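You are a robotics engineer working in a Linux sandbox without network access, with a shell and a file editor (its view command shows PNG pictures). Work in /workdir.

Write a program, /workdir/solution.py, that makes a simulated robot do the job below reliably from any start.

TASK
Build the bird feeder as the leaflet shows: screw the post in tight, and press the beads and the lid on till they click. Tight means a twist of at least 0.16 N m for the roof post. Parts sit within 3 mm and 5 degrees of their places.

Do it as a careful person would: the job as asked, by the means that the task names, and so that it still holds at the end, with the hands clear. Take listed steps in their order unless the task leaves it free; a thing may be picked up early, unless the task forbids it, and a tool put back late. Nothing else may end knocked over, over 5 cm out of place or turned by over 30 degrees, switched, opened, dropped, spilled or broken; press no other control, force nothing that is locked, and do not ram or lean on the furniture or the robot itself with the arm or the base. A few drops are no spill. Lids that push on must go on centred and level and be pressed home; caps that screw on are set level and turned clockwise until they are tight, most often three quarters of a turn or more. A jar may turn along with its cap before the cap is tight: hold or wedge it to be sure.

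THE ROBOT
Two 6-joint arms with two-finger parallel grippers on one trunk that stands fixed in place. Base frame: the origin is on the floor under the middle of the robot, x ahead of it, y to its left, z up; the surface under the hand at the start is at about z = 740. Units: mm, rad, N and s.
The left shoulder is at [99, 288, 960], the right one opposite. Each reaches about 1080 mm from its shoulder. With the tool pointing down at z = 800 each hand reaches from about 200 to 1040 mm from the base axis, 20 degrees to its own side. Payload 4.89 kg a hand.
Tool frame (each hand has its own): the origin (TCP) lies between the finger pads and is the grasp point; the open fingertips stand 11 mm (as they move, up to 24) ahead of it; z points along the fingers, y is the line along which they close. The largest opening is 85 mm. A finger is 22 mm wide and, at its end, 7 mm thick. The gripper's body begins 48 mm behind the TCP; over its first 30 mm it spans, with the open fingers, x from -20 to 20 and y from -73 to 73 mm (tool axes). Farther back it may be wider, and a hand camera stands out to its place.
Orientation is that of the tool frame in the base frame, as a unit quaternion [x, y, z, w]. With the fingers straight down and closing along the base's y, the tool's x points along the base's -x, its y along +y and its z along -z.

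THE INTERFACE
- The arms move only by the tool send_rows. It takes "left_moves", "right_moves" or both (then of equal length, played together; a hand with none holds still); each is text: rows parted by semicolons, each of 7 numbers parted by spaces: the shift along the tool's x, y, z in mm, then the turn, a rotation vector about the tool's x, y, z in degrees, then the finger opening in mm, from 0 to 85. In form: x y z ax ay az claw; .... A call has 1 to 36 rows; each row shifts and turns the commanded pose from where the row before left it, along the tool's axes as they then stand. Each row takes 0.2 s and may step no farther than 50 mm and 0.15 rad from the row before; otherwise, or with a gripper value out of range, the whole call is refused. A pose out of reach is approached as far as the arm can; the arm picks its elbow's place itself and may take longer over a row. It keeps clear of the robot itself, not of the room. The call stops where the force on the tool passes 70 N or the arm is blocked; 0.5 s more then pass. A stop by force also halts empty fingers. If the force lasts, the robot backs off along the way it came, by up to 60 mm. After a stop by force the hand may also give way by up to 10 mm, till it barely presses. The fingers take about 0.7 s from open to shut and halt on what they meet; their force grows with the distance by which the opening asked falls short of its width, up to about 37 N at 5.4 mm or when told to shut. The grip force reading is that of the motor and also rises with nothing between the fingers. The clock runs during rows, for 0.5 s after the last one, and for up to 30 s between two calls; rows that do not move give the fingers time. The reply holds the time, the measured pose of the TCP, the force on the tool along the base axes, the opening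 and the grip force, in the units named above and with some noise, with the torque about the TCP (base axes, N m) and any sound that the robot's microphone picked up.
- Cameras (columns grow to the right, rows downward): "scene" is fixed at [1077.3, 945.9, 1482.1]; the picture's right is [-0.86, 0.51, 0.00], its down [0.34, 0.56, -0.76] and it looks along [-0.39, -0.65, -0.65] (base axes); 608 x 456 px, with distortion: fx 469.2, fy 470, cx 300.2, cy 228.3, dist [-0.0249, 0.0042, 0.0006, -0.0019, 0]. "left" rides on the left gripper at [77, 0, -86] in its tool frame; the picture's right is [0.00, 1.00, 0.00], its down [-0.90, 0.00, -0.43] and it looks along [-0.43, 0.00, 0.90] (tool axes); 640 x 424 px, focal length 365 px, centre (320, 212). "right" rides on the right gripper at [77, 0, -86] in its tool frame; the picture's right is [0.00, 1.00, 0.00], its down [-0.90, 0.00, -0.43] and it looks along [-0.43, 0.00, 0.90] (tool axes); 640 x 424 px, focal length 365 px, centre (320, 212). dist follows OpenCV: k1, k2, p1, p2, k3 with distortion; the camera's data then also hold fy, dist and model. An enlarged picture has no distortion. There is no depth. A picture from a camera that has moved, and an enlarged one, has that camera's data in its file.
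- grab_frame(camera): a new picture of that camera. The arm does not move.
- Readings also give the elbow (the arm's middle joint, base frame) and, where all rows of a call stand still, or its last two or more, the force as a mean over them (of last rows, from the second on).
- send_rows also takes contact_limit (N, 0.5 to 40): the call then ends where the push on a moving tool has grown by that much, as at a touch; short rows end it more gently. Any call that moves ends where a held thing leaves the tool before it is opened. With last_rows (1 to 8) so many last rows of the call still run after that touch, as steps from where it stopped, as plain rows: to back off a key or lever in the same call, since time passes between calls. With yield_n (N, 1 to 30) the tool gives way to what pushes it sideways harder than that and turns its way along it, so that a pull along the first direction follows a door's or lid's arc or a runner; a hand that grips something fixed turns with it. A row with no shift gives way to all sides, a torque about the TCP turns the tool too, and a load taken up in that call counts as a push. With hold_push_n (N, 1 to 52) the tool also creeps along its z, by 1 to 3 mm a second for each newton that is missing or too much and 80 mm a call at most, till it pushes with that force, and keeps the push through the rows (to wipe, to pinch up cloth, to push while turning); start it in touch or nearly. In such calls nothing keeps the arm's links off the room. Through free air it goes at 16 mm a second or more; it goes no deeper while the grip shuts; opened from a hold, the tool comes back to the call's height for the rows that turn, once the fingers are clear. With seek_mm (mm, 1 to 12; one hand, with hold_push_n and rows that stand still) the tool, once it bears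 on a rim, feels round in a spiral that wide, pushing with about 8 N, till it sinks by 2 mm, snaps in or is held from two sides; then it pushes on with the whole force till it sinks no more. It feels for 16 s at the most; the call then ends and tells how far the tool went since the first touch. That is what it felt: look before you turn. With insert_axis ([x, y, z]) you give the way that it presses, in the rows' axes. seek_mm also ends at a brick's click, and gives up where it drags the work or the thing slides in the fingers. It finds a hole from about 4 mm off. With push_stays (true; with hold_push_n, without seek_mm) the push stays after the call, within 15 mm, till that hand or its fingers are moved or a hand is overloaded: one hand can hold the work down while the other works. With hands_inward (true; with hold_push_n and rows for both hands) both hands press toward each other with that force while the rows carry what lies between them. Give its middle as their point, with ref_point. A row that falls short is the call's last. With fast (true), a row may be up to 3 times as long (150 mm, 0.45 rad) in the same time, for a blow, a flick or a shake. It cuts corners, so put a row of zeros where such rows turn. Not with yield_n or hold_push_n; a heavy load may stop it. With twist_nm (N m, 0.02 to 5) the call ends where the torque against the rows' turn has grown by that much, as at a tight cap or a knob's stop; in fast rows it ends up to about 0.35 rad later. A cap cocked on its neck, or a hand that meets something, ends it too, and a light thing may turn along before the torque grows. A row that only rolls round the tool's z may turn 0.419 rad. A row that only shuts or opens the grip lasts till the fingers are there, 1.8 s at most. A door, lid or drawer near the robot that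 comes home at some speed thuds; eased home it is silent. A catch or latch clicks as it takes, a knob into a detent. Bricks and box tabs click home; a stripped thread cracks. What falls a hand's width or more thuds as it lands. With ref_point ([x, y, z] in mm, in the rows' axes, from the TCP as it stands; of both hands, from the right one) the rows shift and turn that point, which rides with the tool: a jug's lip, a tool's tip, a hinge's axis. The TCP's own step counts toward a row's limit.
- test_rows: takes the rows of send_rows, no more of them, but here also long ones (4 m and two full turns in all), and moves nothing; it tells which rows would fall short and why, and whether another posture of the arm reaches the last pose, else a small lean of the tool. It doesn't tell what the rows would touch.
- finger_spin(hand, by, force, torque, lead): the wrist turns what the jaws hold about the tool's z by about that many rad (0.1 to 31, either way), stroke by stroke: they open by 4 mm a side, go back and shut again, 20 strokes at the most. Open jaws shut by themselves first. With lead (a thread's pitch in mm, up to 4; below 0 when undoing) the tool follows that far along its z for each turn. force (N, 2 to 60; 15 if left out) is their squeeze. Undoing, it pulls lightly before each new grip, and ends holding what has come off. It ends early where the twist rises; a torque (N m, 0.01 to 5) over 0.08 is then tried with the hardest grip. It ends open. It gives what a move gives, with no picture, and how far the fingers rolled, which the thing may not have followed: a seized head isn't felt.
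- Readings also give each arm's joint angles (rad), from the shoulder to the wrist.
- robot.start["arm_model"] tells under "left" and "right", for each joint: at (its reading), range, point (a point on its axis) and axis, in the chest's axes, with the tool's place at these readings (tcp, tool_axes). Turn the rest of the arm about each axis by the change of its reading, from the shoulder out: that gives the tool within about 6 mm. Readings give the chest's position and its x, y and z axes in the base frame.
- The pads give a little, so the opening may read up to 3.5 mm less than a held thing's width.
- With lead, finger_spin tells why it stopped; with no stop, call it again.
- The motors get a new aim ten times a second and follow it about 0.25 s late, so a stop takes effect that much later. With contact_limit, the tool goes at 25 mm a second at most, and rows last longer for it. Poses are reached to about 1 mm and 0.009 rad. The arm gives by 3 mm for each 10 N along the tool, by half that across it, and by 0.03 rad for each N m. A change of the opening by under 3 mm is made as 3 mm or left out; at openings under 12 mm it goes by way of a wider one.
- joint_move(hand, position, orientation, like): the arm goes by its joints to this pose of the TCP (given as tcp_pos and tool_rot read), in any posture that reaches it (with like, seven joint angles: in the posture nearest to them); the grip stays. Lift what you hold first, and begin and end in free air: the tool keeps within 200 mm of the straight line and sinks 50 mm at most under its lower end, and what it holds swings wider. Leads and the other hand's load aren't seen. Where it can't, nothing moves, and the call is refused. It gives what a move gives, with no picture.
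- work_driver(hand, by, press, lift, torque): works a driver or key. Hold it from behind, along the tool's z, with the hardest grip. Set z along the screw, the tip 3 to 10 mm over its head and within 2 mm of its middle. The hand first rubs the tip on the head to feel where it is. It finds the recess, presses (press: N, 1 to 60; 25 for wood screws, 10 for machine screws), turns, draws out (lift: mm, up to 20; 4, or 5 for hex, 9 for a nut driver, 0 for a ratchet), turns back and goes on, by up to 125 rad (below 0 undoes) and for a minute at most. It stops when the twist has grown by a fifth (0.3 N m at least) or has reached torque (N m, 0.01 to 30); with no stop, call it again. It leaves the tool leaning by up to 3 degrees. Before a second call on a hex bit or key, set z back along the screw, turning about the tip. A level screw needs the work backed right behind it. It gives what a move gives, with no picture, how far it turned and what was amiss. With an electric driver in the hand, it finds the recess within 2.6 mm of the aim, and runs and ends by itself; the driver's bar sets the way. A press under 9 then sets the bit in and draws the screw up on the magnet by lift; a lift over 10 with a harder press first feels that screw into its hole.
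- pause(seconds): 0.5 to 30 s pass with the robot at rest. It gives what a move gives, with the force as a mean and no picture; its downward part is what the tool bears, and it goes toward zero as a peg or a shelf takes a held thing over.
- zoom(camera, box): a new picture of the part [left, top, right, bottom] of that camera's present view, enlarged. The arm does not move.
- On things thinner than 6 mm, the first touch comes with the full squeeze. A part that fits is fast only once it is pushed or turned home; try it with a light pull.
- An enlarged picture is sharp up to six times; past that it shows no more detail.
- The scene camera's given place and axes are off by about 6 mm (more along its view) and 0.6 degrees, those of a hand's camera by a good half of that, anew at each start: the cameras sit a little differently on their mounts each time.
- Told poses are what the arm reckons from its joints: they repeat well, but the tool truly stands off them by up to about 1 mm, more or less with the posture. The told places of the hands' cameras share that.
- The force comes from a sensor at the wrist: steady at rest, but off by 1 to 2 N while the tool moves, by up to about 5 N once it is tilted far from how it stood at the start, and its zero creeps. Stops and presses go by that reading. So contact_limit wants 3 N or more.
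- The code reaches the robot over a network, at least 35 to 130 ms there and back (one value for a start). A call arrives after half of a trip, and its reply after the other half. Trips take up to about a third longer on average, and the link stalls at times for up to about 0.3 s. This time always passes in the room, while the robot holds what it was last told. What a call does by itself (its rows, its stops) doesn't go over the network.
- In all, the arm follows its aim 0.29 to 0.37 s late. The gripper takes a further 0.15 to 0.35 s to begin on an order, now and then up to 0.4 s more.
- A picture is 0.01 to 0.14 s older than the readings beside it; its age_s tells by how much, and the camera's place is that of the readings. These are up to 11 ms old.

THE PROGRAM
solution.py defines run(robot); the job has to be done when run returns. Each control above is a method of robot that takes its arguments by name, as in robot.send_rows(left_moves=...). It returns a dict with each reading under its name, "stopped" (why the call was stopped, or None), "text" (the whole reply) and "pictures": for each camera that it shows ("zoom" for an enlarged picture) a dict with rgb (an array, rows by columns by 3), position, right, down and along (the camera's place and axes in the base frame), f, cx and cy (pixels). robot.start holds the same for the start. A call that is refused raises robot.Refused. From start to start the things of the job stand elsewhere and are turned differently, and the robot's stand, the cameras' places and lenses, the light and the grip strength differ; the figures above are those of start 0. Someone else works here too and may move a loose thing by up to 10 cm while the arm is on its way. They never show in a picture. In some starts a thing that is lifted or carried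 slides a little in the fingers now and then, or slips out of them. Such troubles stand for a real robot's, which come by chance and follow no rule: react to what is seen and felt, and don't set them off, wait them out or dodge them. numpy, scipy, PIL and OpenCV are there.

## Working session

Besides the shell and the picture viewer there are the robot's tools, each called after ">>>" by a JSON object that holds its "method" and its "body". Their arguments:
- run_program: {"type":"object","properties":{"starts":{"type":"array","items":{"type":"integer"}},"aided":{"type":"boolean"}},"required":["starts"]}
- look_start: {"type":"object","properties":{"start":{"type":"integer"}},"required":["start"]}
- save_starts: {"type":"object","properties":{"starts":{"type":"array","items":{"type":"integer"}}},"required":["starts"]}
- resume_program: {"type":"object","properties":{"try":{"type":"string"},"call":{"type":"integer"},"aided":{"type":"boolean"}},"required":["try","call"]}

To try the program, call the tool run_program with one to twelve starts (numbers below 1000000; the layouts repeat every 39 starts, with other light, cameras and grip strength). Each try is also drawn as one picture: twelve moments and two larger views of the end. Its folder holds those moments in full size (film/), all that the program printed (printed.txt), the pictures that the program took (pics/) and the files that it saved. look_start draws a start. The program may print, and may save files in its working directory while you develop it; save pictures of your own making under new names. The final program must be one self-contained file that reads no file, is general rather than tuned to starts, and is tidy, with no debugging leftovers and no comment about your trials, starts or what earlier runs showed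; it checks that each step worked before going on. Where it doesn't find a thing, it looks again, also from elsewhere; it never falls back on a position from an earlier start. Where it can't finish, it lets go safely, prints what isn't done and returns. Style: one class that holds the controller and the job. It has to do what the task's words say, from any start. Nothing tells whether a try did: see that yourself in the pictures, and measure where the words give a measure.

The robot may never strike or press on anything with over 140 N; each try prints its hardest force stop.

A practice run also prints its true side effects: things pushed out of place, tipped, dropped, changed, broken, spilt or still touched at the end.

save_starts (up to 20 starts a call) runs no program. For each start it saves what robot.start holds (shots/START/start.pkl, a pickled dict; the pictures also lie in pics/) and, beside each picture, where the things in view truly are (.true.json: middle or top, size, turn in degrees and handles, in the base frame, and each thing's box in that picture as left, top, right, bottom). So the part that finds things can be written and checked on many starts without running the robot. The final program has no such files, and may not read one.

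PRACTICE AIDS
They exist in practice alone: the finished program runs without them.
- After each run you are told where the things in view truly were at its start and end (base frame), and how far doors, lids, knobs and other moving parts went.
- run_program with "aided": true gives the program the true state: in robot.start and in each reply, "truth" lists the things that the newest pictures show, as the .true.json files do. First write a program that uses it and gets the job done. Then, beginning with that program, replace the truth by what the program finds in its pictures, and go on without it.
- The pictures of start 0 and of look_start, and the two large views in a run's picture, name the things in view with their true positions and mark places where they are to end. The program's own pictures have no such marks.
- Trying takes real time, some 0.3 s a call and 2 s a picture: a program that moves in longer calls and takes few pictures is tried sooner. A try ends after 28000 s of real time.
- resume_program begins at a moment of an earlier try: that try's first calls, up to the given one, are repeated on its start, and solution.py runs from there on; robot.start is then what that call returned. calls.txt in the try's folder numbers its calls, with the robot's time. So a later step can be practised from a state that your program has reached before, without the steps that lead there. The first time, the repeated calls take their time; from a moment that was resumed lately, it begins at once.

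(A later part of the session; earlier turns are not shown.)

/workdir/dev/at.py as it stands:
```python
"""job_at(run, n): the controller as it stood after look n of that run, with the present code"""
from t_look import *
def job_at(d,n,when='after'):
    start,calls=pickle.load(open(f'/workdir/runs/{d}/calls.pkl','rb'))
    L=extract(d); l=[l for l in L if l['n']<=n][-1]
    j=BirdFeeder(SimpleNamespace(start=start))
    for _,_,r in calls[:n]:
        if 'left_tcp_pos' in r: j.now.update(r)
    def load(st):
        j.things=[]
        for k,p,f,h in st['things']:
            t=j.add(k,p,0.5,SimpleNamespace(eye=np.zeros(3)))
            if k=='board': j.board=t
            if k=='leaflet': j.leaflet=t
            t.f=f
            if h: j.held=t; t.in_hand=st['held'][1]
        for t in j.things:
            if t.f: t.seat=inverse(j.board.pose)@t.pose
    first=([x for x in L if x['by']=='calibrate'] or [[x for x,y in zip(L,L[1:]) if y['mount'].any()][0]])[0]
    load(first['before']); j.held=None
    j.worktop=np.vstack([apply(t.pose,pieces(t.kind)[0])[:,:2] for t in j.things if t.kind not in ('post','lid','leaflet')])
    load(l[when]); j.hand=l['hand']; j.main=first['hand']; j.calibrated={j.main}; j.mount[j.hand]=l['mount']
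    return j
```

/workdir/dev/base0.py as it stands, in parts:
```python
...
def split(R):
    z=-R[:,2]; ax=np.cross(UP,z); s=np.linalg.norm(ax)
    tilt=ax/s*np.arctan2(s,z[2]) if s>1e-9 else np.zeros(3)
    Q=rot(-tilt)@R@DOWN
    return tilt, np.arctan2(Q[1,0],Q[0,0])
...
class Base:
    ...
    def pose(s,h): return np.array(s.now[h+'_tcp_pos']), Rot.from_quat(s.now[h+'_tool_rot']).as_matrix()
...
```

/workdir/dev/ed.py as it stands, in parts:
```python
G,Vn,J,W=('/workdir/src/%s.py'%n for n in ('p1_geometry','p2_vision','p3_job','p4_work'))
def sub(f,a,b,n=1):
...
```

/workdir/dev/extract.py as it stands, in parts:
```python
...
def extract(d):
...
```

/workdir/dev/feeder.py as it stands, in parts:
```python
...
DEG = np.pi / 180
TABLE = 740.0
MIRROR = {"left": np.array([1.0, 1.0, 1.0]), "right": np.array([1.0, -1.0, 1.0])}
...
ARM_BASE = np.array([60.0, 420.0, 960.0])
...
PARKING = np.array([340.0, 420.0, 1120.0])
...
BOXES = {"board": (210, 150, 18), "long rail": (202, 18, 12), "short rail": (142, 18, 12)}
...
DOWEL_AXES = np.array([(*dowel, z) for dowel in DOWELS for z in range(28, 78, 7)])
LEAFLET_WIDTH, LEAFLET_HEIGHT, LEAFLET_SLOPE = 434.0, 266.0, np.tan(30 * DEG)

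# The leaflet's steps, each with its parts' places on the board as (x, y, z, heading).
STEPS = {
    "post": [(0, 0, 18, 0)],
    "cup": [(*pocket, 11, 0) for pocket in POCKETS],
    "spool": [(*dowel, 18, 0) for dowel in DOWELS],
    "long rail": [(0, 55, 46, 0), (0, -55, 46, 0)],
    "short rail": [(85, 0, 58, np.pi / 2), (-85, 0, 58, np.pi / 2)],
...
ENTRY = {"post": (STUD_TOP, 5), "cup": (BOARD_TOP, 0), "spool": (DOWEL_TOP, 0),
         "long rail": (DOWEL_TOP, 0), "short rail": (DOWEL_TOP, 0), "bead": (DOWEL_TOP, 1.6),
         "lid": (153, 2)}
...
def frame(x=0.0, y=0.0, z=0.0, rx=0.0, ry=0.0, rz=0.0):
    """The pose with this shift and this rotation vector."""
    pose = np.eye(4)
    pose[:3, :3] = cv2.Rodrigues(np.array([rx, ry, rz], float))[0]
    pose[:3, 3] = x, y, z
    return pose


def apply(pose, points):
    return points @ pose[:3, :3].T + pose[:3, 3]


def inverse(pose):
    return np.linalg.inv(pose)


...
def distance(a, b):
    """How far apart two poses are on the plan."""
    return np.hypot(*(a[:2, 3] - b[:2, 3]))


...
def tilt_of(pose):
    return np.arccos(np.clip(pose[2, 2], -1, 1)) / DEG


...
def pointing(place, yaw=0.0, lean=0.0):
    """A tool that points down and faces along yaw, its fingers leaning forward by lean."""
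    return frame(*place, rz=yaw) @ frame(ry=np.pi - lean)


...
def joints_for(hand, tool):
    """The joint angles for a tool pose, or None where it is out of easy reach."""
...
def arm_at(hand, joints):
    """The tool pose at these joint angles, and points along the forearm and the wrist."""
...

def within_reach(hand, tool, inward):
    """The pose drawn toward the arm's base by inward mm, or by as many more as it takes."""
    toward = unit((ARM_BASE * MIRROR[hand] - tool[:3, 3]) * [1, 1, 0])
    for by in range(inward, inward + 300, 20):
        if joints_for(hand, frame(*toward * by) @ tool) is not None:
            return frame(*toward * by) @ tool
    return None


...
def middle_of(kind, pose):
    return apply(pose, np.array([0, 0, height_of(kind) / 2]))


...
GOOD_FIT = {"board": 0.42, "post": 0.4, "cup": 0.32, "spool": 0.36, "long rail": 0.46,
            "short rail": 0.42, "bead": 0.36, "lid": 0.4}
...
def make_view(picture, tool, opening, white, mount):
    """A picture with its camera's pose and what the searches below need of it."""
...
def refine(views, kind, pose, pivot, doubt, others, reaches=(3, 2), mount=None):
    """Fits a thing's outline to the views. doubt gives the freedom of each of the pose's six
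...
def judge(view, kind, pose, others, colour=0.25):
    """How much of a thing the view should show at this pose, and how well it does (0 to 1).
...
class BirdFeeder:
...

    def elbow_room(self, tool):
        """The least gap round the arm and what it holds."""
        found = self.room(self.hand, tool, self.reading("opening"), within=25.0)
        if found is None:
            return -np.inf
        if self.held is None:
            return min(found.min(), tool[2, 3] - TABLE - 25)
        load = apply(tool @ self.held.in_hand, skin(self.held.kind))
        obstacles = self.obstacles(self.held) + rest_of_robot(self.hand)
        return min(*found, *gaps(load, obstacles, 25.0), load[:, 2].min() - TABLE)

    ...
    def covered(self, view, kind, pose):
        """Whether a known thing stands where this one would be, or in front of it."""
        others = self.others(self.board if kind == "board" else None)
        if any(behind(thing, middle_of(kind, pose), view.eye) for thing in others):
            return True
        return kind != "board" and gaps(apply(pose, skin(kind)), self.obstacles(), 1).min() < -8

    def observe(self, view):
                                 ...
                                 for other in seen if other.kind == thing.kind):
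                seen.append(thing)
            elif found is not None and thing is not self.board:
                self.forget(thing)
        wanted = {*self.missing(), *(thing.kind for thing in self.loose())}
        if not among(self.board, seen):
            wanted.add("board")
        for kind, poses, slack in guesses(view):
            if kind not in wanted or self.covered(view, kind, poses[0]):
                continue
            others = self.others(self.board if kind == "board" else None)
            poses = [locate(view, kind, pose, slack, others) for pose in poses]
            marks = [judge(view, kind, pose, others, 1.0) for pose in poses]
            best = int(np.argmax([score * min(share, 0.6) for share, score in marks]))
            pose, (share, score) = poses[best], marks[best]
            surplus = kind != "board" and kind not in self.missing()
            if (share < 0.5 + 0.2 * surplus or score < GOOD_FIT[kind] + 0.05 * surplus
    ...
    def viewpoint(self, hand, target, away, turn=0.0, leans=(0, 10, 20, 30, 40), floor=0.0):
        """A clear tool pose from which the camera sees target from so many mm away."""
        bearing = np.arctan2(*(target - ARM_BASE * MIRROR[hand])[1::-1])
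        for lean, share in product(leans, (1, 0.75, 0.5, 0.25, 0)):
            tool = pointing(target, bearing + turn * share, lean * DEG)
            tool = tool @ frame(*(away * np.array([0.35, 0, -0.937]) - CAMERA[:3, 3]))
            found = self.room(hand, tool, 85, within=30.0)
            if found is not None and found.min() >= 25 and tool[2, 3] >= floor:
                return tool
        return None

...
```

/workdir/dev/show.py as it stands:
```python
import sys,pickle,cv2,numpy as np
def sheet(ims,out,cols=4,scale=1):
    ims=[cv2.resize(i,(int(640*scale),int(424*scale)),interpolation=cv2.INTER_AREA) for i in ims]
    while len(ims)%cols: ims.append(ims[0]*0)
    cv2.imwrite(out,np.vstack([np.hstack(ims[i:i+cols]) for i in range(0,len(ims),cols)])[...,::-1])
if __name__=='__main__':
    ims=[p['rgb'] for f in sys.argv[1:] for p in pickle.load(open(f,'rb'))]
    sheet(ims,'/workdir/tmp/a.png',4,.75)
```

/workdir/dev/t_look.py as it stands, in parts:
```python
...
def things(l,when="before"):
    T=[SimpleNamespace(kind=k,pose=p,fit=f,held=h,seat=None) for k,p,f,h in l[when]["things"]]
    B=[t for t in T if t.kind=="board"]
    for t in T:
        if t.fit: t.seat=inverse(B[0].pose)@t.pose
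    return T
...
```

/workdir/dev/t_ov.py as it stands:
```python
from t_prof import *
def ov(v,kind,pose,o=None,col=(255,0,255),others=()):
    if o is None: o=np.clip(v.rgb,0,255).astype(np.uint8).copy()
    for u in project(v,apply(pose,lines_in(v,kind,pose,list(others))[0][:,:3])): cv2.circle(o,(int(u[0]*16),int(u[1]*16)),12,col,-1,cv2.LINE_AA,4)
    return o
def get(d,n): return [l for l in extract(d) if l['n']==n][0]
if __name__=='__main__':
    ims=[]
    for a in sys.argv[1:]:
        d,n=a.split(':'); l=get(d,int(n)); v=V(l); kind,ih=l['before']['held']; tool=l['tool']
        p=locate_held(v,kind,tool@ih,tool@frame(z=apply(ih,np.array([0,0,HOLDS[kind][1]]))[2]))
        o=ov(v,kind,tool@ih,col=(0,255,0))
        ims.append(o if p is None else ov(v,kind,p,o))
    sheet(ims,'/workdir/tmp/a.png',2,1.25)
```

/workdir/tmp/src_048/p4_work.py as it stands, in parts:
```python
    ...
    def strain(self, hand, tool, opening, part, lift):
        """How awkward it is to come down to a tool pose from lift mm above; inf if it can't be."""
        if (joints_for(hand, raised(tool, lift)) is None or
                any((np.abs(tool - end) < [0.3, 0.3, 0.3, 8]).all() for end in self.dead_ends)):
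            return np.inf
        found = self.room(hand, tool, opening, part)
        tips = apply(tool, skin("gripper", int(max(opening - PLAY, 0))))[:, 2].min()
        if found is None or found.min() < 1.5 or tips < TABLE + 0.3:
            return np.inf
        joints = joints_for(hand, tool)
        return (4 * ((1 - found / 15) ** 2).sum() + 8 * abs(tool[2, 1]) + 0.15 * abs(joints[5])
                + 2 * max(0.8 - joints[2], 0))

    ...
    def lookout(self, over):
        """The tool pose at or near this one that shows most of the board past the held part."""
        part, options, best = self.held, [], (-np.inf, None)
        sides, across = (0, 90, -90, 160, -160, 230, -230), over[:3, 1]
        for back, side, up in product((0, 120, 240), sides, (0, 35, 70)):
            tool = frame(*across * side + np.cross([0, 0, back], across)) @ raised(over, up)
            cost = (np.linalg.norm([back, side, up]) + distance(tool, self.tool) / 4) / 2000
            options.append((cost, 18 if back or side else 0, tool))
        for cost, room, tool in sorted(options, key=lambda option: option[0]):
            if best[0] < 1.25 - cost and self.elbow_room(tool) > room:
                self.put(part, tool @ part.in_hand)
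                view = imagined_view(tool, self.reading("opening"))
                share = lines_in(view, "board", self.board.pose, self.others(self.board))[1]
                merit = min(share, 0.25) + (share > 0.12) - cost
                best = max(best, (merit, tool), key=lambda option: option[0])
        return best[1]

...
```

```bash
cd /workdir; grep -n "" runs/048_start72/log.txt | sed -n '/mount_part(cup/,/mount_part(spool/p' | head -90 | cut -c1-220; cat dev/harness.py
```

```text
import pickle, time, traceback, functools, os
import numpy as np
def fmt(v):
    if isinstance(v,np.ndarray) and v.shape==(4,4):
        t=np.degrees(np.arccos(np.clip(v[2,2],-1,1)))
        return '<%.1f %.1f %.1f y%.1f t%.1f>'%(*v[:3,3],np.degrees(np.arctan2(v[1,1],v[0,1]))-90,t)
    if isinstance(v,np.ndarray): return str(v.round(2).tolist()) if v.size<12 else 'arr'
    if hasattr(v,'kind'): return v.kind+fmt(v.pose)
    if isinstance(v,(list,tuple)): return '['+','.join(fmt(x) for x in v)+']' if len(v)<4 else '[%d]'%len(v)
    if isinstance(v,(float,np.floating)): return '%.2f'%v
    if hasattr(v,'camera'): return 'view'
    if callable(v): return 'f'
    return str(v)
class Rec:
    def __init__(s,robot,log):
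        s.r=robot; s.start=robot.start; s.Refused=robot.Refused; s.calls=[]; s.log=log
    def __getattr__(s,n):
        def f(**kw):
            r=getattr(s.r,n)(**kw); s.calls.append((n,kw,r))
            if 'time' in r and n=='send_rows':
                h='left' if 'left_moves' in kw else 'right'
                ex=[l for l in r['text'].split('\n') if not l.startswith(('left_','right_','chest','time')) and 'joints allow' not in l]
                s.log('#%d %s t%.0f n%d %s p%s F%s T%s o%.1f %s'%(len(s.calls),h[0],r['time'],kw[h+'_moves'].count(';')+1,{k:v for k,v in kw.items() if 'moves' not in k} or '',r[h+'_tcp_pos'],r[h+'_ft_force'],r[h+'_torque'][2],r[h+'_opening'],' | '.join(ex)[:400]))
            else: s.log('#%d %s'%(len(s.calls),n))
            return r
        return f
class Replay:
    class Refused(Exception): pass
        s.start,s.calls=pickle.load(open(path,'rb')); s.i=0
        p=path.replace('calls.pkl','resumed.pkl'); s.state=pickle.load(open(p,'rb')) if os.path.exists(p) else None
    def __getattr__(s,n):
        def f(**kw):
            if s.i>=len(s.calls): raise SystemExit('end of record')
            m,k,r=s.calls[s.i]; s.i+=1
            if m!=n or set(k)!=set(kw): raise SystemExit('diverged at %d: %s %s'%(s.i,m,n))
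            return r
        return f
TRACED='clear_round pull_board helpful_pull can_seat tip_over nudge examine find_fallen get_bearings search overlook calibrate do_step mount_part fetch plan rearrange set_down set_on take_aim measure_hold screw_in press_home in_place put_away make_way lose_held add forget park'.split()
def instrument(G,robot,logname='log.txt',save=True):
    f=open(logname,'w'); depth=[0]
    def log(*a): print(' '*depth[0]+' '.join(map(str,a)),file=f,flush=True)
    C=G['BirdFeeder']; rec=Rec(robot,log)
    class D(C): pass
    def wrap(n):
        m=getattr(C,n)
        def g(self,*a,**k):
            log('>'+n,*[fmt(x) for x in a]); depth[0]+=1; t=time.process_time()
            before=self.held.in_hand.copy() if n=='measure_hold' else None
            try: r=m(self,*a,**k)
            finally: depth[0]-=1
            ex=''
            if n=='measure_hold':
                d=self.held.in_hand; ex='%s d%s rot%s'%(self.held.kind,(d[:3,3]-before[:3,3]).round(2).tolist(),np.degrees(G['turn_of'](d@np.linalg.inv(before))).round(1).tolist())
            if n=='calibrate': ex=fmt(self.mount[self.hand]*[1,1,1,57.3,57.3,57.3,100])+fmt(a[0])
            if n=='examine' and r:
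                p=a[2] if len(a)>2 and a[2] else self.things[-1]; ex='#%d %s %s t%.0f'%(len(rec.calls),p.kind,G['middle_of'](p.kind,p.pose).round().astype(int).tolist(),np.degrees(np.arccos(min(p.pose[2,2],1))))
            if n in('take_aim','in_place'): ex=fmt(self.board)
            if n=='get_bearings': ex='\n'.join([' ']+['   T '+fmt(t)+' %.2f'%t.blur for t in self.things])
            if n not in('add','forget','park','overlook'): log('<'+n,fmt(r),ex or '#%d'%len(rec.calls),'(%.1fs)'%(time.process_time()-t))
            return r
        setattr(D,n,g)
    for n in TRACED:
        if hasattr(C,n): wrap(n)
    L=[]
    def state(s): return dict(things=[(t.kind,t.pose.copy(),t.seat is not None,t is s.held) for t in s.things],held=s.held and (s.held.kind,s.held.in_hand.copy()))
    def view_of(s,p):
        import sys
        if L: L[-1]['after']=state(s)
        fr=sys._getframe(1)
        while fr.f_code.co_name in('look','look_closely'): fr=fr.f_back
        by=fr.f_code.co_name
        L.append(dict(n=len(rec.calls),picture=p,tool=s.tool,opening=s.reading('opening'),white=s.white[s.hand],mount=s.mount[s.hand].copy(),hand=s.hand,by=by,before=state(s)))
        return C.view_of(s,p)
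    D.view_of=view_of
    st=robot.state if isinstance(robot,Replay) else None
    if not isinstance(robot,Replay) and robot.start['time']>0:
        st=pickle.load(open('/workdir/tmp/resume.pkl','rb')); pickle.dump(st,open('resumed.pkl','wb'))
    if st:
        import types
        rec.start=dict(robot.start,pictures={h:dict(rgb=np.zeros((9,9,3),np.uint8)) for h in('left','right')})
    job=D(rec); job.log=log
    if st: job.__dict__.update(st); job.get_bearings=lambda:None
    if os.path.exists('/workdir/dev/hook.py'): exec(open('/workdir/dev/hook.py').read(),dict(G,job=job,D=D,C=C,log=log,robot=rec))
    def go():
        try: job.build()
        except Exception:
            import sys; log(traceback.format_exc()); sys.tracebacklimit=0; raise
        finally:
            log('END cpu %.0f'%time.process_time())
            if save:
                pickle.dump((robot.start,rec.calls),open('calls.pkl','wb'))
                L[-1]['after']=state(job)
                pickle.dump([{k:v for k,v in l.items() if k!='picture'} for l in L],open('states.pkl','wb'))
    return job,go
```

```bash
cd /workdir; awk '/do_step cup/,/do_step spool/' runs/048_start72/log.txt | cut -c1-240
```

```text
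>do_step cup
 >search f
 <search True #96 (0.0s)
 >search f
 <search True #96 (0.0s)
 >mount_part cup<919.9 467.8 740.0 y0.0 t0.0>
  >fetch left cup<919.9 467.8 740.0 y0.0 t0.0> f [21]
   >plan left cup<919.9 467.8 740.0 y0.0 t0.0> [<716.2 179.6 751.0 y44.7 t0.0>,<650.1 114.2 751.0 y44.7 t0.0>] [21]
   <plan [<919.9 467.8 740.0 y15.0 t0.0>,<-5.7 0.0 51.8 y0.0 t152.0>] #96 (1.3s)
   >park
   #97 l t280 n17  p[913.2, 467.3, 845.6] F[-1.3, -0.6, -0.4] T-0.02 o58.3 
   #98 grab_frame
   #99 l t285 n12 {'contact_limit': 6} p[907.1, 462.8, 792.8] F[-0.6, -0.9, -0.9] T0.0 o58.3 
   #100 l t286 n1  p[907.1, 462.8, 792.9] F[-0.5, -1.0, -0.6] T0.01 o0.0 
   >lose_held
    >forget cup<912.5 464.3 740.1 y15.2 t0.2>
   <lose_held None #100 (0.0s)
   >lose_held
   <lose_held None #100 (0.0s)
   #101 l t288 n1  p[907.1, 462.8, 792.9] F[-0.3, -1.0, -0.9] T0.01 o58.3 
   #102 l t289 n4  p[907.0, 462.8, 847.6] F[-0.6, -1.1, -1.7] T0.01 o58.3 
  <fetch False #102 (2.1s)
 <mount_part False #102 (2.1s)
 >put_away
 <put_away None #102 (0.0s)
 >search f
  >overlook [912.54, 464.31, 740.0] 0 480
   >park
   #103 l t293 n14  p[759.0, 457.2, 1081.7] F[0.3, 0.1, -0.6] T-0.02 o85.2 
   #104 grab_frame
   >add cup <916.9 549.0 740.0 y0.0 t0.0> 1.32 view
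 <search True #104 (1.9s)
 >search f
 <search True #104 (0.0s)
 >examine cup [991.8, 421.73, 763.0] cup<991.8 421.7 740.0 y0.0 t0.0>
  >park
  #105 l t299 n16  p[973.0, 421.2, 862.2] F[-0.2, 0.1, -0.9] T-0.02 o85.2 
  #106 zoom
  #107 l t302 n13  p[980.9, 406.7, 862.3] F[-1.4, -0.2, -1.2] T-0.07 o85.2 
  #108 zoom
  #109 l t307 n21  p[980.9, 436.8, 861.8] F[0.4, 0.3, 0.3] T0.0 o85.2 
  #110 zoom
 <examine True #110 cup [991, 422, 763] t0 (6.6s)
 >mount_part cup<991.3 422.0 740.0 y0.0 t0.0>
  >fetch left cup<991.3 422.0 740.0 y0.0 t0.0> f [21]
   >plan left cup<991.3 422.0 740.0 y0.0 t0.0> [<715.5 180.9 751.0 y44.6 t0.0>,<649.3 115.6 751.0 y44.6 t0.0>] [21]
   <plan [<991.3 422.0 740.0 y15.0 t0.0>,<-5.7 0.0 51.8 y0.0 t152.0>] #110 (0.7s)
   >park
   #111 l t319 n16  p[986.1, 420.2, 847.1] F[-1.0, -0.5, -0.4] T-0.02 o58.3 
   #112 grab_frame
   #113 l t323 n12 {'contact_limit': 6} p[985.2, 420.0, 792.5] F[-1.1, -0.1, -1.0] T-0.06 o58.3 
   #114 l t325 n1  p[985.1, 419.9, 792.7] F[-0.9, -0.7, 1.9] T-0.02 o47.2 
   #115 l t326 n3  p[985.5, 420.4, 831.4] F[-0.7, -0.7, -2.1] T-0.02 o47.2 
  <fetch True #115 (1.4s)
  >set_on cup<991.0 421.8 740.0 y15.0 t0.0>
   >take_aim <46.5 -0.0 11.0 y-150.0 t0.0> 19.00
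    #116 l t335 n36  p[792.6, 262.6, 848.8] F[0.7, 0.9, -0.7] T-0.01 o47.2 
    #117 l t341 n25  p[716.1, 188.0, 824.6] F[1.6, 1.4, 1.1] T-0.02 o47.2 
    >measure_hold
     #118 zoom
    <measure_hold True cup d[0.96, -0.34, 0.56] rot[0.0, 0.5, -0.0] (0.4s)
    #119 grab_frame
   <take_aim True board<682.9 146.9 740.0 y44.7 t0.0> (2.5s)
   #120 l t344 n5  p[718.2, 185.1, 814.5] F[2.3, 1.9, 1.4] T-0.05 o47.2 
   #121 l t345 n5  p[717.3, 184.9, 814.2] F[1.6, 1.4, 1.2] T-0.01 o47.2 
   #122 l t347 n5  p[717.8, 185.0, 814.5] F[2.0, 1.6, 1.0] T-0.03 o47.2 
   #123 l t350 n20 {'contact_limit': 4} p[717.5, 184.6, 803.6] F[2.1, 0.7, 2.3] T-0.03 o47.2 stopped in row 15 (left hand): the force on the tool changed by as much as was asked; the commanded pose now lies on the row's line, as far along a
  <set_on <46.5 -0.0 11.0 y-150.0 t0.0> #123 (2.5s)
  #124 l t352 n1  p[717.5, 184.6, 803.6] F[2.0, 1.4, 2.0] T-0.03 o58.0 
  #125 l t353 n4  p[717.8, 184.7, 859.1] F[1.9, 1.6, 1.5] T-0.04 o58.0 
  >in_place cup<716.0 179.6 751.0 y-105.3 t0.0>
   #126 grab_frame
  <in_place True board<682.9 147.0 740.0 y44.6 t0.0> (1.2s)
 <mount_part True #126 (5.1s)
 >search f
 <search True #126 (0.0s)
 >search f
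 <search True #126 (0.0s)
 >examine cup [916.94, 549.04, 763.0] cup<916.9 549.0 740.0 y0.0 t0.0>
  >park
  #127 l t360 n22  p[897.7, 547.3, 860.4] F[-0.4, -0.4, 0.1] T0.0 o85.2 
  #128 zoom
  #129 l t364 n21  p[925.3, 532.8, 862.0] F[-0.3, 0.7, -1.0] T-0.01 o85.2 
  #130 zoom
  #131 l t372 n36  p[921.1, 567.4, 862.6] F[1.0, 0.4, 0.5] T0.0 o85.2 
  #132 zoom
 <examine True #132 cup [916, 549, 763] t0 (6.6s)
 >mount_part cup<916.2 549.1 740.0 y0.0 t0.0>
  >fetch left cup<916.2 549.1 740.0 y0.0 t0.0> f [21]
   >plan left cup<916.2 549.1 740.0 y0.0 t0.0> [<649.8 114.3 751.0 y44.6 t0.0>] [21]
   <plan [<916.2 549.1 740.0 y15.0 t0.0>,<-5.7 0.0 51.8 y0.0 t152.0>] #132 (0.8s)
   >park
   #133 l t385 n22  p[910.4, 547.3, 846.6] F[-0.8, -0.9, -0.7] T0.01 o58.0 
   #134 grab_frame
   #135 l t389 n11 {'contact_limit': 6} p[910.2, 547.5, 792.1] F[-0.6, -0.3, -0.9] T-0.03 o58.0 
   #136 l t391 n1  p[910.0, 548.0, 792.4] F[-0.8, -0.8, -1.2] T-0.04 o47.2 
   #137 l t392 n3  p[909.8, 547.7, 831.8] F[-1.1, -0.4, -1.8] T-0.04 o47.2 
  <fetch True #137 (1.6s)
  >set_on cup<915.7 548.8 740.0 y15.0 t0.0>
   >take_aim <-46.5 -0.0 11.0 y-30.0 t0.0> 19.00
    #138 l t402 n36  p[636.0, 265.6, 842.5] F[-0.5, 0.1, -1.7] T-0.05 o47.2 
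    #139 l t409 n35  p[644.9, 112.0, 823.1] F[-0.6, -0.7, -2.1] T-0.01 o47.2 
    >measure_hold
     #140 zoom
    <measure_hold True cup d[0.55, 0.9, 0.42] rot[0.0, 0.0, -0.0] (0.3s)
    #141 grab_frame
   <take_aim True board<682.3 146.7 740.0 y44.6 t0.0> (2.2s)
   #142 l t412 n5  p[644.6, 112.0, 813.8] F[-1.0, -0.8, -1.3] T0.0 o47.2 
   #143 l t414 n5  p[644.5, 112.0, 813.8] F[-0.8, -0.3, -1.6] T-0.03 o47.2 
   #144 l t415 n5  p[644.4, 111.0, 812.8] F[-1.1, -0.7, -1.4] T-0.01 o46.8 
   #145 l t417 n5  p[644.2, 112.0, 814.5] F[-0.8, -0.5, -1.6] T-0.02 o46.8 
   #146 l t420 n20 {'contact_limit': 4} p[644.4, 112.1, 806.4] F[-0.5, -0.3, -0.7] T-0.03 o46.8 stopped in row 12 (left hand): the force on the tool changed by as much as was asked; the commanded pose now lies on the row's line, as far alon
   #147 l t422 n11 {'contact_limit': 10} p[644.1, 111.8, 806.2] F[-1.1, -0.6, 0.0] T-0.03 o46.8 stopped in row 7 (left hand): the force on the tool changed by as much as was asked; the commanded pose now lies on the row's line, as far along
  <set_on <-46.5 -0.0 11.0 y-30.0 t0.0> #147 (2.2s)
  #148 l t423 n1  p[644.1, 111.9, 806.2] F[-0.3, -0.7, -1.1] T0.0 o58.0 
  #149 l t424 n4  p[644.0, 111.9, 860.7] F[-0.5, -0.9, -1.5] T0.0 o58.0 
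  >in_place cup<649.3 114.0 751.0 y14.6 t0.0>
   #150 grab_frame
  <in_place True board<682.7 146.7 740.0 y44.7 t0.0> (0.9s)
 <mount_part True #150 (4.7s)
<do_step None #150 (27.0s)
>do_step spool
```

```bash
cd /workdir/dev; cat > t_left.py <<'E'
import glob,pickle,re,os,numpy as np,collections
from feeder import *
out=collections.defaultdict(list)
for d in sorted(glob.glob('/workdir/runs/0[3-9][0-9]_*')):
    if not os.path.exists(d+'/states.pkl') or os.path.exists(d+'/resumed.pkl'): continue
    S=pickle.load(open(d+'/states.pkl','rb')); L=open(d+'/log.txt').read().split('\n')
    seq=[]; oo=[]
    for l in L:
        s=l.strip()
        if s.startswith('>set_on'): kind=s[8:].split('<')[0]; seq=[]; oo=[]
        if s.startswith('<take_aim'): seq=[]; oo=oo[-1:]
        m=re.match(r'#(\d+) [lr] t\d+ n\d+ (\{.*\})? ?p\[(.*?)\] F.* o([\d.]+)',s)
        if m: seq.append((int(m.group(1)),m.group(2),float(m.group(3).split(',')[2]),[float(x) for x in m.group(3).split(',')])); oo.append(float(m.group(4)))
        m=re.match(r'<set_on <(\S+) (\S+) (\S+) .*#(\d+)',s)
        if m:
            n=int(m.group(4)); st=[x for x in S if x['n']<=n][-1]
            held=st['after']['held']
            if held is None: continue
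            tool=st['tool']; 
            zs=[x for x in seq if x[1]]
            # goal z: part origin at 740+seat z
            t=tool.copy(); t[:3,3]=zs[-1][3]
            off=-(inverse(held[1]))[2,3]
            left=[z[2]+off-740-float(m.group(3)) for z in zs]
            out[kind].append((round(left[-1]-ENTRY[kind][1],1),d[-11:],n,np.round(left,1).tolist(),round(oo[-1]-oo[0],1), round(max(abs(np.array(oo)-oo[0])),1)))
for k,v in out.items():
    v.sort(reverse=True); a=np.array([x[0] for x in v])
    print(k,len(v),np.percentile(a,[0,1,5,50,95,99,100]).round(1))
    for x in v[:6]: print('   ',*x)
    print('   opening changed:',[(x[1],x[2],x[4],x[0]) for x in v if x[5]>0.05][:12], sum(x[5]>0.05 for x in v))
E
python3 t_left.py; cat pic.py | head -30
```

```text
import sys,pickle
from show import sheet
start,calls=pickle.load(open(sys.argv[1]+'/calls.pkl','rb'))
ims=[list(calls[int(a)-1][2]['pictures'].values())[0]['rgb'] for a in sys.argv[2:]]
sheet(ims,'/workdir/tmp/a.png',min(len(ims),2 if len(ims)<5 else 3),1 if len(ims)<5 else .8)
```

```bash
cd /workdir/dev; ls ../runs | tr '\n' ' '; ls ../runs/048_start72; grep -n "<set_on" ../runs/048_start72/log.txt | head -3; python3 -c "
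import pickle
S=pickle.load(open('../runs/048_start72/states.pkl','rb'))
print([(x['n'],x['by'],x['after']['held'] is not None) for x in S][20:40])"
```

```text
001_start0 003_start17 004_start0 005_start0 006_start0 007_start0 008_start17 009_start17 010_start17 011_start17 012_start17 013_start17 014_start1 014_start13 014_start14 014_start3 015_start17 016_start0 016_start14 016_start17 016_start3 017_start0 017_start14 017_start17 017_start3 018_start0 018_start1 018_start2 018_start8 019_start2 020_start2 021_start1 021_start10 021_start3 021_start4 021_start5 021_start6 021_start7 021_start9 022_start12 022_start15 022_start2 022_start7 023_start11 023_start15 023_start16 023_start2 024_start12 024_start15 024_start2 024_start7 025_start11 025_start15 025_start16 025_start2 026_start11 026_start15 026_start16 026_start2 027_start15 028_start15 029_start15 030_start0 030_start12 030_start19 030_start8 031_start0 031_start11 031_start12 031_start13 031_start14 031_start15 031_start16 031_start17 031_start18 031_start19 031_start2 031_start8 032_start1 032_start12 032_start14 032_start15 032_start3 032_start4 032_start5 032_start6 033_start14 033_start41 033_start46 033_start47 033_start48 033_start49 033_start52 033_start53 033_start55 033_start56 033_start57 033_start58 034_start53 035_start131 035_start14 035_start170 035_start209 035_start81 035_start90 035_start92 035_start93 036_start20 036_start21 036_start22 036_start23 036_start24 036_start25 036_start26 036_start39 036_start40 036_start43 036_start45 036_start50 037_start26 038_start59 038_start60 038_start61 038_start63 039_start60 040_start60 041_start60 042_start60 042_start62 042_start64 042_start65 043_start78 043_start79 043_start80 043_start82 043_start83 043_start84 043_start85 043_start86 043_start87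 043_start88 043_start89 043_start91 044_start27 044_start28 044_start29 044_start30 044_start31 044_start32 044_start33 044_start34 044_start35 044_start36 044_start37 044_start38 045_start14 045_start27 045_start36 045_start88 046_start14 047_start27 048_start105 048_start144 048_start248 048_start287 048_start66 048_start67 048_start70 048_start72 048_start74 048_start75 048_start76 048_start77 calls.pkl
calls.txt
film
film.png
log.txt
pics
printed.txt
solution.py
states.pkl
117:  <set_on <0.0 0.0 18.0 y-60.0 t0.0> #37 (1.6s)
250:  <set_on <46.5 -0.0 11.0 y-150.0 t0.0> #123 (2.5s)
296:  <set_on <-46.5 -0.0 11.0 y-30.0 t0.0> #147 (2.2s)
[(104, 'overlook', False), (106, 'examine', False), (108, 'examine', False), (110, 'examine', False), (112, 'fetch', True), (118, 'measure_hold', True), (119, 'take_aim', False), (126, 'in_place', False), (128, 'examine', False), (130, 'examine', False), (132, 'examine', False), (134, 'fetch', True), (140, 'measure_hold', True), (141, 'take_aim', False), (150, 'in_place', False), (152, 'fetch', True), (157, 'measure_hold', True), (158, 'take_aim', False), (164, 'in_place', False), (166, 'fetch', True)]
```

```bash
cd /workdir/dev; sed -i "s/held=st\['after'\]\['held'\]/held=st['before']['held']/" t_left.py; python3 t_left.py; python3 pic.py ../runs/048_start72 141 150
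```

```text
post 89 [-1.7 -1.2 -0.9 -0.1  0.3  0.4  0.5]
    0.5 036_start40 39 [5.5] 0.0 0.0
    0.4 045_start88 53 [5.4] 0.0 0.0
    0.4 045_start14 62 [5.4] 0.0 0.0
    0.4 043_start87 44 [5.4] 0.0 0.0
    0.3 35_start131 74 [5.3] 0.0 0.0
    0.3 048_start72 37 [5.3] 0.8 0.8
   opening changed: [('048_start72', 37, 0.8, np.float64(0.3)), ('035_start14', 61, -0.4, np.float64(0.3)), ('032_start15', 32, -0.2, np.float64(0.3)), ('031_start19', 55, -0.3, np.float64(0.3)), ('033_start47', 51, -0.3, np.float64(0.2)), ('036_start26', 54, -0.4, np.float64(-0.1)), ('48_start287', 56, -0.4, np.float64(-0.2)), ('048_start66', 86, -0.4, np.float64(-0.2)), ('036_start45', 55, -0.4, np.float64(-0.5)), ('043_start79', 35, -0.4, np.float64(-0.6)), ('036_start39', 80, -1.6, np.float64(-1.7))] 11
cup 176 [-1.2 -1.1 -0.8 -0.1  0.7  1.4  2.5]
    2.5 048_start72 147 [2.7, 2.5] -0.4 0.4
    1.5 043_start91 161 [8.1, 1.5] 0.0 0.0
    1.3 036_start43 138 [1.3] 0.0 0.0
    0.9 045_start27 226 [0.9] 0.0 0.0
    0.9 045_start14 141 [0.9] 0.0 0.0
    0.8 35_start170 385 [0.8] 0.0 0.0
   opening changed: [('048_start72', 147, -0.4, np.float64(2.5)), ('048_start75', 119, -0.2, np.float64(0.3))] 2
spool 348 [-2.7 -1.7 -0.9 -0.1  0.4  0.7  1.9]
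    1.9 /032_start6 217 [1.9] 0.0 0.0
    0.8 48_start105 196 [0.8] 0.0 0.0
    0.8 036_start20 196 [31.5, 0.8] -0.4 0.4
    0.7 042_start60 493 [0.7] 0.0 0.0
    0.7 038_start60 398 [0.7] 0.0 0.0
    0.6 048_start74 192 [0.6] 0.0 0.0
   opening changed: [('036_start20', 196, -0.4, np.float64(0.8)), ('043_start84', 150, -1.6, np.float64(0.4)), ('036_start20', 160, -0.3, np.float64(0.4)), ('048_start74', 146, -0.4, np.float64(0.2)), ('032_start12', 198, -0.7, np.float64(0.2)), ('036_start26', 161, -0.3, np.float64(0.1)), ('035_start92', 241, -0.4, np.float64(0.1)), ('035_start81', 194, -0.4, np.float64(0.0)), ('033_start41', 140, -1.7, np.float64(-0.3)), ('031_start16', 203, -0.4, np.float64(-0.4)), ('048_start72', 161, -0.7, np.float64(-0.5)), ('/030_start8', 159, -0.3, np.float64(-0.5))] 12
long rail 173 [-1.3 -1.1 -0.7  0.2  0.8  1.4  1.8]
    1.8 35_start170 457 [1.8] 0.0 0.0
    1.5 048_start77 230 [1.5] 0.0 0.0
    1.4 033_start57 221 [17.6, 1.4] 0.0 0.0
    1.3 033_start57 206 [1.3] 0.0 0.0
    1.0 035_start14 270 [10.0, 1.0] 0.0 0.0
    1.0 033_start47 208 [1.0] 0.0 0.0
   opening changed: [] 0
short rail 173 [-3.1 -2.3 -1.8  0.   0.8  1.6  2.3]
    2.3 045_start14 293 [2.3] 0.0 0.0
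    1.8 036_start20 241 [5.2, 1.8] 0.0 0.0
    1.5 043_start88 278 [18.8, 1.5] 0.0 0.0
    1.5 031_start16 262 [22.0, 1.5] 0.0 0.0
    1.3 036_start20 259 [3.3, 1.3] 0.0 0.0
    1.2 043_start85 244 [1.2] 0.0 0.0
   opening changed: [] 0
bead 326 [-3.  -1.7 -0.7 -0.1  0.3  0.6  0.9]
    0.9 035_start14 398 [2.5] 0.0 0.0
    0.9 031_start11 316 [2.5] 0.0 0.0
    0.7 043_start80 358 [2.3] 0.0 0.0
    0.6 043_start80 332 [2.2] 0.0 0.0
    0.5 35_start209 386 [8.1, 2.1] 0.0 0.0
    0.5 35_start170 601 [2.1] 0.0 0.0
   opening changed: [('036_start40', 324, 0.5, np.float64(0.3)), ('036_start43', 294, 0.4, np.float64(0.0)), ('/031_start2', 256, -0.4, np.float64(-0.0)), ('35_start131', 394, -0.4, np.float64(-0.1)), ('048_start72', 306, -0.5, np.float64(-0.4)), ('/031_start8', 318, -0.3, np.float64(-0.4)), ('033_start57', 289, -0.7, np.float64(-0.6)), ('043_start85', 295, -0.4, np.float64(-0.8)), ('031_start14', 556, -0.5, np.float64(-1.6)), ('/030_start8', 332, 0.3, np.float64(-1.7))] 10
lid 80 [-4.5 -4.4 -1.5 -0.5  0.2  0.9  2.2]
    2.2 038_start61 903 [4.8, 4.8, 4.2] 0.0 0.0
    0.5 043_start82 362 [2.5] 0.0 0.0
    0.3 042_start64 676 [9.5, 2.3] 0.0 0.0
    0.3 036_start20 370 [2.3] 0.0 0.0
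    0.2 35_start131 443 [2.2] 0.0 0.0
    0.2 043_start83 372 [2.2] 0.0 0.0
   opening changed: [] 0
```

View /workdir/tmp/a.png

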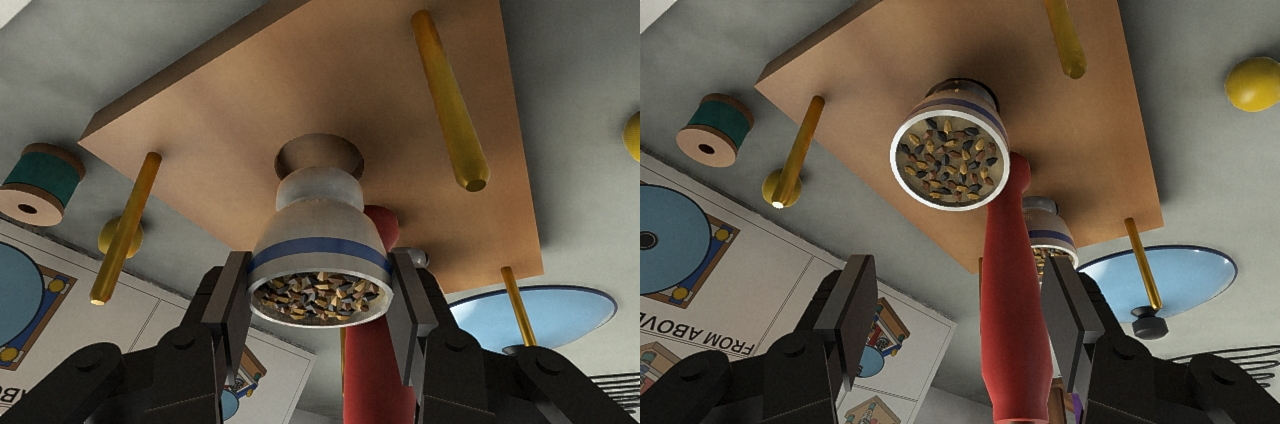

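```bash
cd /workdir/dev; cat t_look.py; cat > t_cup.py <<'E'
import glob,os,sys
from t_look import *
from multiprocessing import Pool
def one(d):
    if not os.path.exists(d+'/states.pkl') or os.path.exists(d+'/resumed.pkl'): return []
    out=[]; L=extract(os.path.basename(d)); prev=0
    for l in L:
        if l['by']!='in_place': continue
        T=[SimpleNamespace(kind=k,pose=p,f=f,seat=None) for k,p,f,h in l['after']['things']]
        B=[SimpleNamespace(kind=k,pose=p,f=f,seat=None) for k,p,f,h in l['before']['things']]
        v=make_view(l['picture'],l['tool'],l['opening'],l['white'],l['mount'])
        f=[t for t in T if t.f]
        if not f: continue
        part=min(f,key=lambda t:np.linalg.norm(middle_of(t.kind,t.pose)-l['tool'][:3,3]+[0,0,60]))
        if part.kind!='cup' or any(t.kind=='spool' for t in f): continue
        others=[t for t in T if t is not part]
        piv=frame(*middle_of(part.kind,part.pose))
        p0=refine([v],part.kind,part.pose,piv,[2,2,1,0,0,0],others,(5,3,2))[0]
        p1=refine([v],part.kind,part.pose,piv,[2,2,1,.1,.1,0],others,(10,6,3,2))[0]
        out.append((round(tilt_of(p1),1),d[-11:],l['n'],round(distance(p0,part.pose),1),round(judge(v,'cup',p0,others)[1],2),round(judge(v,'cup',p1,others)[1],2),(p1-part.pose)[:3,3].round(1).tolist()))
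    return out
if __name__=='__main__':
    ds=sorted(glob.glob('/workdir/runs/04[2358]_*')+glob.glob('/workdir/runs/03[3568]_*'))
    R=sum(Pool(4).map(one,ds),[]); R.sort(reverse=True)
    print(len(R),np.percentile([r[0] for r in R],[50,90,99]))
    for r in R[:10]: print(*r)
    print([r for r in R if '72' in r[1]])
E
nproc; time python3 t_cup.py
```

```text
from t_ov import *
def things(l,when="before"):
    T=[SimpleNamespace(kind=k,pose=p,fit=f,held=h,seat=None) for k,p,f,h in l[when]["things"]]
    B=[t for t in T if t.kind=="board"]
    for t in T:
        if t.fit: t.seat=inverse(B[0].pose)@t.pose
    return T
if __name__=='__main__':
    ims=[]
    for a in sys.argv[1:]:
        d,n=a.split(':'); l=get(d,int(n)); v=V(l); T=things(l); o=None
        if l['before']['held']:
            for t in T:
                if t.held: t.pose=l['tool']@l['before']['held'][1]
        for t in T:
            oth=[x for x in T if x is not t]
            o=ov(v,t.kind,t.pose,o,(0,255,0) if t.kind=='board' else (255,0,255),oth)
            sh,sc=judge(v,t.kind,t.pose,oth) if t.kind!='leaflet' else (0,0)
            if t.kind=='board': print(a,t.kind,'%.2f %.2f'%(sh,sc))
        ims.append(o)
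    sheet(ims,'/workdir/tmp/a.png',2 if len(ims)<5 else 3,1.2 if len(ims)<5 else .9)
2
132 [0.2   0.4   1.773]
3.7 048_start72 150 1.1 0.34 0.52 [0.5, -0.2, -0.4]
2.3 033_start41 130 1.0 0.8 0.7 [1.3, -1.5, -0.1]
0.6 033_start56 121 0.6 0.8 0.8 [-0.3, -0.3, -0.7]
0.5 033_start52 145 0.5 0.8 0.8 [0.0, 0.1, -0.6]
0.4 48_start287 166 0.2 0.8 0.8 [-0.6, 0.2, -0.9]
0.4 045_start14 158 0.8 0.77 0.76 [-0.8, -0.7, -0.2]
0.4 045_start14 144 0.4 0.79 0.79 [0.1, -0.7, 0.5]
0.4 043_start91 180 0.9 0.75 0.74 [0.6, -0.0, -0.2]
0.4 043_start83 150 0.5 0.8 0.8 [0.0, -0.2, 0.0]
0.4 038_start59 251 0.5 0.7 0.68 [0.0, 0.1, -0.8]
[(np.float64(3.7), '048_start72', 150, np.float64(1.1), np.float64(0.34), np.float64(0.52), [0.5, -0.2, -0.4]), (np.float64(0.2), '048_start72', 126, np.float64(0.4), np.float64(0.8), np.float64(0.8), [0.0, -0.2, -0.7])]
real	0m12.210s
user	0m20.326s
sys	0m1.945s
```

```bash
cd /workdir/dev; cat > t_inpl.py <<'E'
import glob,os,sys,re,collections
from t_look import *
from multiprocessing import Pool
def one(d):
    if not os.path.exists(d+'/states.pkl') or os.path.exists(d+'/resumed.pkl'): return []
    out=[]; L=extract(os.path.basename(d)); log=open(d+'/log.txt').read()
    M={int(m.group(5)):(m.group(1),np.array([float(m.group(i)) for i in (2,3,4)])) for m in re.finditer(r'>in_place ([a-z ]+)<(\S+) (\S+) (\S+) .*\n *#(\d+)',log)}
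    for l in L:
        if l['by']!='in_place' or l['n'] not in M: continue
        T=things(l,'after'); kind,p=M[l['n']]
        v=V(l)
        f=[t for t in T if t.fit and t.kind==kind]
        if not f: continue
        part=min(f,key=lambda t:np.linalg.norm(t.pose[:3,3]-p))
        others=[t for t in T if t is not part]
        piv=frame(*middle_of(part.kind,part.pose))
        p0=refine([v],part.kind,part.pose,piv,[2,2,1,0,0,0.01*(kind in BOXES)],others,(5,3,2))[0]
        sh,sc=judge(v,kind,p0,others)
        out.append((kind,round(sc,2),d[-11:],l['n'],round(distance(p0,part.pose),1),round(sh,2)))
    return out
if __name__=='__main__':
    ds=sorted(glob.glob('/workdir/runs/04[2358]_*')+glob.glob('/workdir/runs/03[123568]_*'))
    R=sum(Pool(2).map(one,ds),[])
    for k in STEPS:
        r=sorted(x[1:] for x in R if x[0]==k)
        print(k,len(r),GOOD_FIT[k],np.percentile([x[0] for x in r],[1,5,50]).round(2),'dist',np.percentile([x[3] for x in r],[50,99,100]).round(1))
        for x in r[:5]: print('   ',*x)
E
time python3 t_inpl.py
```

```text
post 79 0.4 [0.48 0.49 0.55] dist [0.2 0.9 1. ]
    0.47 035_start81 119 0.1 0.88
    0.48 036_start25 106 0.3 0.89
    0.49 031_start13 104 0.1 0.88
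    0.49 031_start19 108 0.0 0.89
    0.49 042_start62 189 0.2 0.88
cup 156 0.32 [0.71 0.75 0.79] dist [0.5 1.1 1.2]
    0.34 048_start72 150 1.1 0.9
    0.7 038_start59 251 0.5 0.89
    0.72 048_start74 121 0.7 0.89
    0.73 036_start39 149 0.5 0.9
    0.73 043_start85 115 0.5 0.9
spool 308 0.36 [0.47 0.52 0.6 ] dist [0.4 0.8 1.1]
    0.43 031_start11 199 0.1 0.75
    0.46 036_start22 187 0.2 0.71
    0.46 038_start59 394 0.1 0.75
    0.47 031_start12 189 0.2 0.73
    0.47 033_start57 149 0.6 0.74
long rail 153 0.46 [0.73 0.76 0.88] dist [0.3 0.8 1.1]
    0.73 031_start13 222 0.3 0.69
    0.73 033_start52 233 0.2 0.7
    0.73 35_start209 267 0.4 0.72
    0.74 /031_start8 194 0.7 0.76
    0.74 031_start17 209 0.6 0.73
short rail 153 0.42 [0.6  0.62 0.67] dist [0.4 1.1 1.2]
    0.55 033_start52 246 0.3 0.7
    0.6 031_start13 237 0.8 0.69
    0.6 042_start62 494 0.7 0.69
    0.61 031_start13 254 0.3 0.69
    0.61 031_start15 295 0.7 0.69
bead 294 0.36 [0.48 0.54 0.67] dist [0.4 1.2 1.6]
    0.39 031_start14 559 1.2 0.88
    0.46 045_start14 369 1.6 0.89
    0.48 036_start21 330 0.1 1.0
    0.48 048_start75 260 0.1 1.0
    0.48 35_start209 366 0.9 1.0
lid 72 0.4 [0.65 0.66 0.73] dist [0.6 2.  2.3]
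    0.65 043_start84 393 0.5 0.82
    0.65 043_start88 430 0.1 0.81
    0.66 035_start81 383 1.1 0.77
    0.66 036_start50 384 0.7 0.82
    0.66 043_start80 386 0.6 0.8
real	0m33.382s
user	0m56.274s
sys	0m2.083s
```

```bash
cd /workdir/dev; cat > t_wall2.py <<'E'
import glob,pickle,sys,numpy as np,os,re,collections
from feeder import *
for d in sorted(glob.glob('/workdir/runs/0[3-9][0-9]_*')):
    if not os.path.exists(d+'/states.pkl') or os.path.exists(d+'/resumed.pkl'): continue
    S=pickle.load(open(d+'/states.pkl','rb'))
    lf=[t[1] for t in S[-1]['after']['things'] if t[0]=='leaflet']
    if not lf: continue
    back=inverse(lf[0]); out=[]
    for s in S:
        j=joints_for(s['hand'],s['tool'])
        if j is None: continue
        x=apply(back,arm_at(s['hand'],j)[1])[:,0].max()
        if x>95: out.append(f"{s['by']}#{s['n']}{s['hand'][0]}:{x:.0f}")
    park=max(apply(back,arm_at(h,joints_for(h,pointing(PARKING*MIRROR[h])))[1])[:,0].max() for h in MIRROR)
    if out: print(d[-11:],'L%d'%(int(d.split('start')[1])%39),'park %.0f'%park,'leaflet',lf[0][:2,3].round(),'%.0f'%np.degrees(np.arctan2(lf[0][1,0],lf[0][0,0])),*out[:14])
E
python3 t_wall2.py; cat mkresume2.py
```

```text
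033_start49 L10 park -2 leaflet [900. 137.] -45 get_bearings#0r:148
036_start24 L24 park 80 leaflet [863. 141.] -49 get_bearings#0r:114
038_start59 L20 park 175 leaflet [798. 176.] -51 get_bearings#0r:132 examine#560l:126
043_start80 L2 park -55 leaflet [760. -20.] -41 get_bearings#0r:108
043_start88 L10 park 4 leaflet [908. 134.] -46 get_bearings#0r:97
043_start89 L11 park 14 leaflet [773. -12.] -48 get_bearings#0r:107
048_start67 L28 park 133 leaflet [ 619. -334.] -87 get_bearings#0r:138 overlook#5r:140 overlook#7r:125 overlook#11r:172 calibrate#25r:137
048_start70 L31 park 104 leaflet [787. 139.] -47 get_bearings#0r:96
048_start76 L37 park 109 leaflet [ 646. -373.] -89 overlook#5r:100 overlook#7r:114 overlook#10r:162 calibrate#34r:102 examine#307r:140 examine#325r:145 examine#328r:99 fetch#330r:99 fetch#332r:123
"""mkresume2.py RUN n [when]: stores the job's state after call n for resume_program"""
from at import *
j=job_at(sys.argv[1],int(sys.argv[2]),sys.argv[3] if len(sys.argv)>3 else 'after')
j.parked={h for h in MIRROR if h!=j.hand}; j.dropped=True
pickle.dump({k:v for k,v in j.__dict__.items() if k!='robot'},open('/workdir/tmp/resume.pkl','wb'))
print([(t.kind,t.seat is not None) for t in j.things])
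```

```bash
cd /workdir; cat dev/ed.py; python3 - <<'E'
import re
def sub(f,a,b,n=1):
    p=f'/workdir/src/{f}.py'; s=open(p).read(); assert s.count(a)==n,(f,a,s.count(a)); open(p,'w').write(s.replace(a,b))
# reach
sub('p1_geometry','''def within_reach(hand, tool, inward):''','''def too_far(point):
    """Whether a point lies well beyond what either arm reaches."""
    return all(np.hypot(*(point - ARM_BASE * side)[:2]) > 1150 for side in MIRROR.values())


def within_reach(hand, tool, inward):''')
sub('p3_job','''            if kind not in wanted or self.covered(view, kind, poses[0]):''','''            if kind not in wanted or too_far(poses[0][:3, 3]) or self.covered(view, kind, poses[0]):''')
# wall
sub('p1_geometry','''LEAFLET_WIDTH, LEAFLET_HEIGHT, LEAFLET_SLOPE = 434.0, 266.0, np.tan(30 * DEG)
''','''LEAFLET_WIDTH, LEAFLET_HEIGHT, LEAFLET_SLOPE = 434.0, 266.0, np.tan(30 * DEG)
''')
sub('p3_job','''    def elbow_room(self, tool):''','''    def near_wall(self, hand, tool, gap):
        """Whether the arm comes within gap mm of a wall that may stand behind the leaflet."""
        if self.leaflet is None:
            return False
        arm = apply(inverse(self.leaflet.pose), arm_at(hand, joints_for(hand, tool))[1])
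        return arm[:, 0].max() + gap > LEAFLET_HEIGHT * LEAFLET_SLOPE

    def elbow_room(self, tool):''')
sub('p3_job','''            if found is not None and found.min() >= 25 and tool[2, 3] >= floor:
''','''            if (found is not None and found.min() >= 25 and tool[2, 3] >= floor
                    and not self.near_wall(hand, tool, 30)):
''')
sub('p4_work','''        if found is None or found.min() < 1.5 or tips < TABLE + 0.3:
''','''        if found is None or found.min() < 1.5 or tips < TABLE + 0.3 or self.near_wall(hand, tool, 10):
''')
sub('p4_work','''            if best[0] < 1.25 - cost and self.elbow_room(tool) > room:
''','''            if (best[0] < 1.25 - cost and self.elbow_room(tool) > room
                    and not self.near_wall(self.hand, tool, room)):
''')
E
awk 'length>100{print FILENAME": "FNR}' src/*.py; grep -n "def strain" -A14 src/p4_work.py
```

```text
G,Vn,J,W=('/workdir/src/%s.py'%n for n in ('p1_geometry','p2_vision','p3_job','p4_work'))
def sub(f,a,b,n=1):
    s=open(f).read(); assert s.count(a)>=1,(f,a); open(f,'w').write(s.replace(a,b) if n==0 else s.replace(a,b,n))
def cut(f,a,b,new):
    s=open(f).read(); i=s.index(a); j=s.index(b,i); open(f,'w').write(s[:i]+new+s[j:])
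src/p4_work.py: 11
4:    def strain(self, hand, tool, opening, part, lift):
5-        """How awkward it is to come down to a tool pose from lift mm above; inf if it can't be."""
6-        if (joints_for(hand, raised(tool, lift)) is None or
7-                any((np.abs(tool - end) < [0.3, 0.3, 0.3, 8]).all() for end in self.dead_ends)):
8-            return np.inf
9-        found = self.room(hand, tool, opening, part)
10-        tips = apply(tool, skin("gripper", int(max(opening - PLAY, 0))))[:, 2].min()
11-        if found is None or found.min() < 1.5 or tips < TABLE + 0.3 or self.near_wall(hand, tool, 10):
12-            return np.inf
13-        joints = joints_for(hand, tool)
14-        return (4 * ((1 - found / 15) ** 2).sum() + 8 * abs(tool[2, 1]) + 0.15 * abs(joints[5])
15-                + 2 * max(0.8 - joints[2], 0))
16-
17-    def easiest(self, hand, part, poses, hold):
18-        """(strain, pose) of the best among the part's poses and their likes, held like this."""
```

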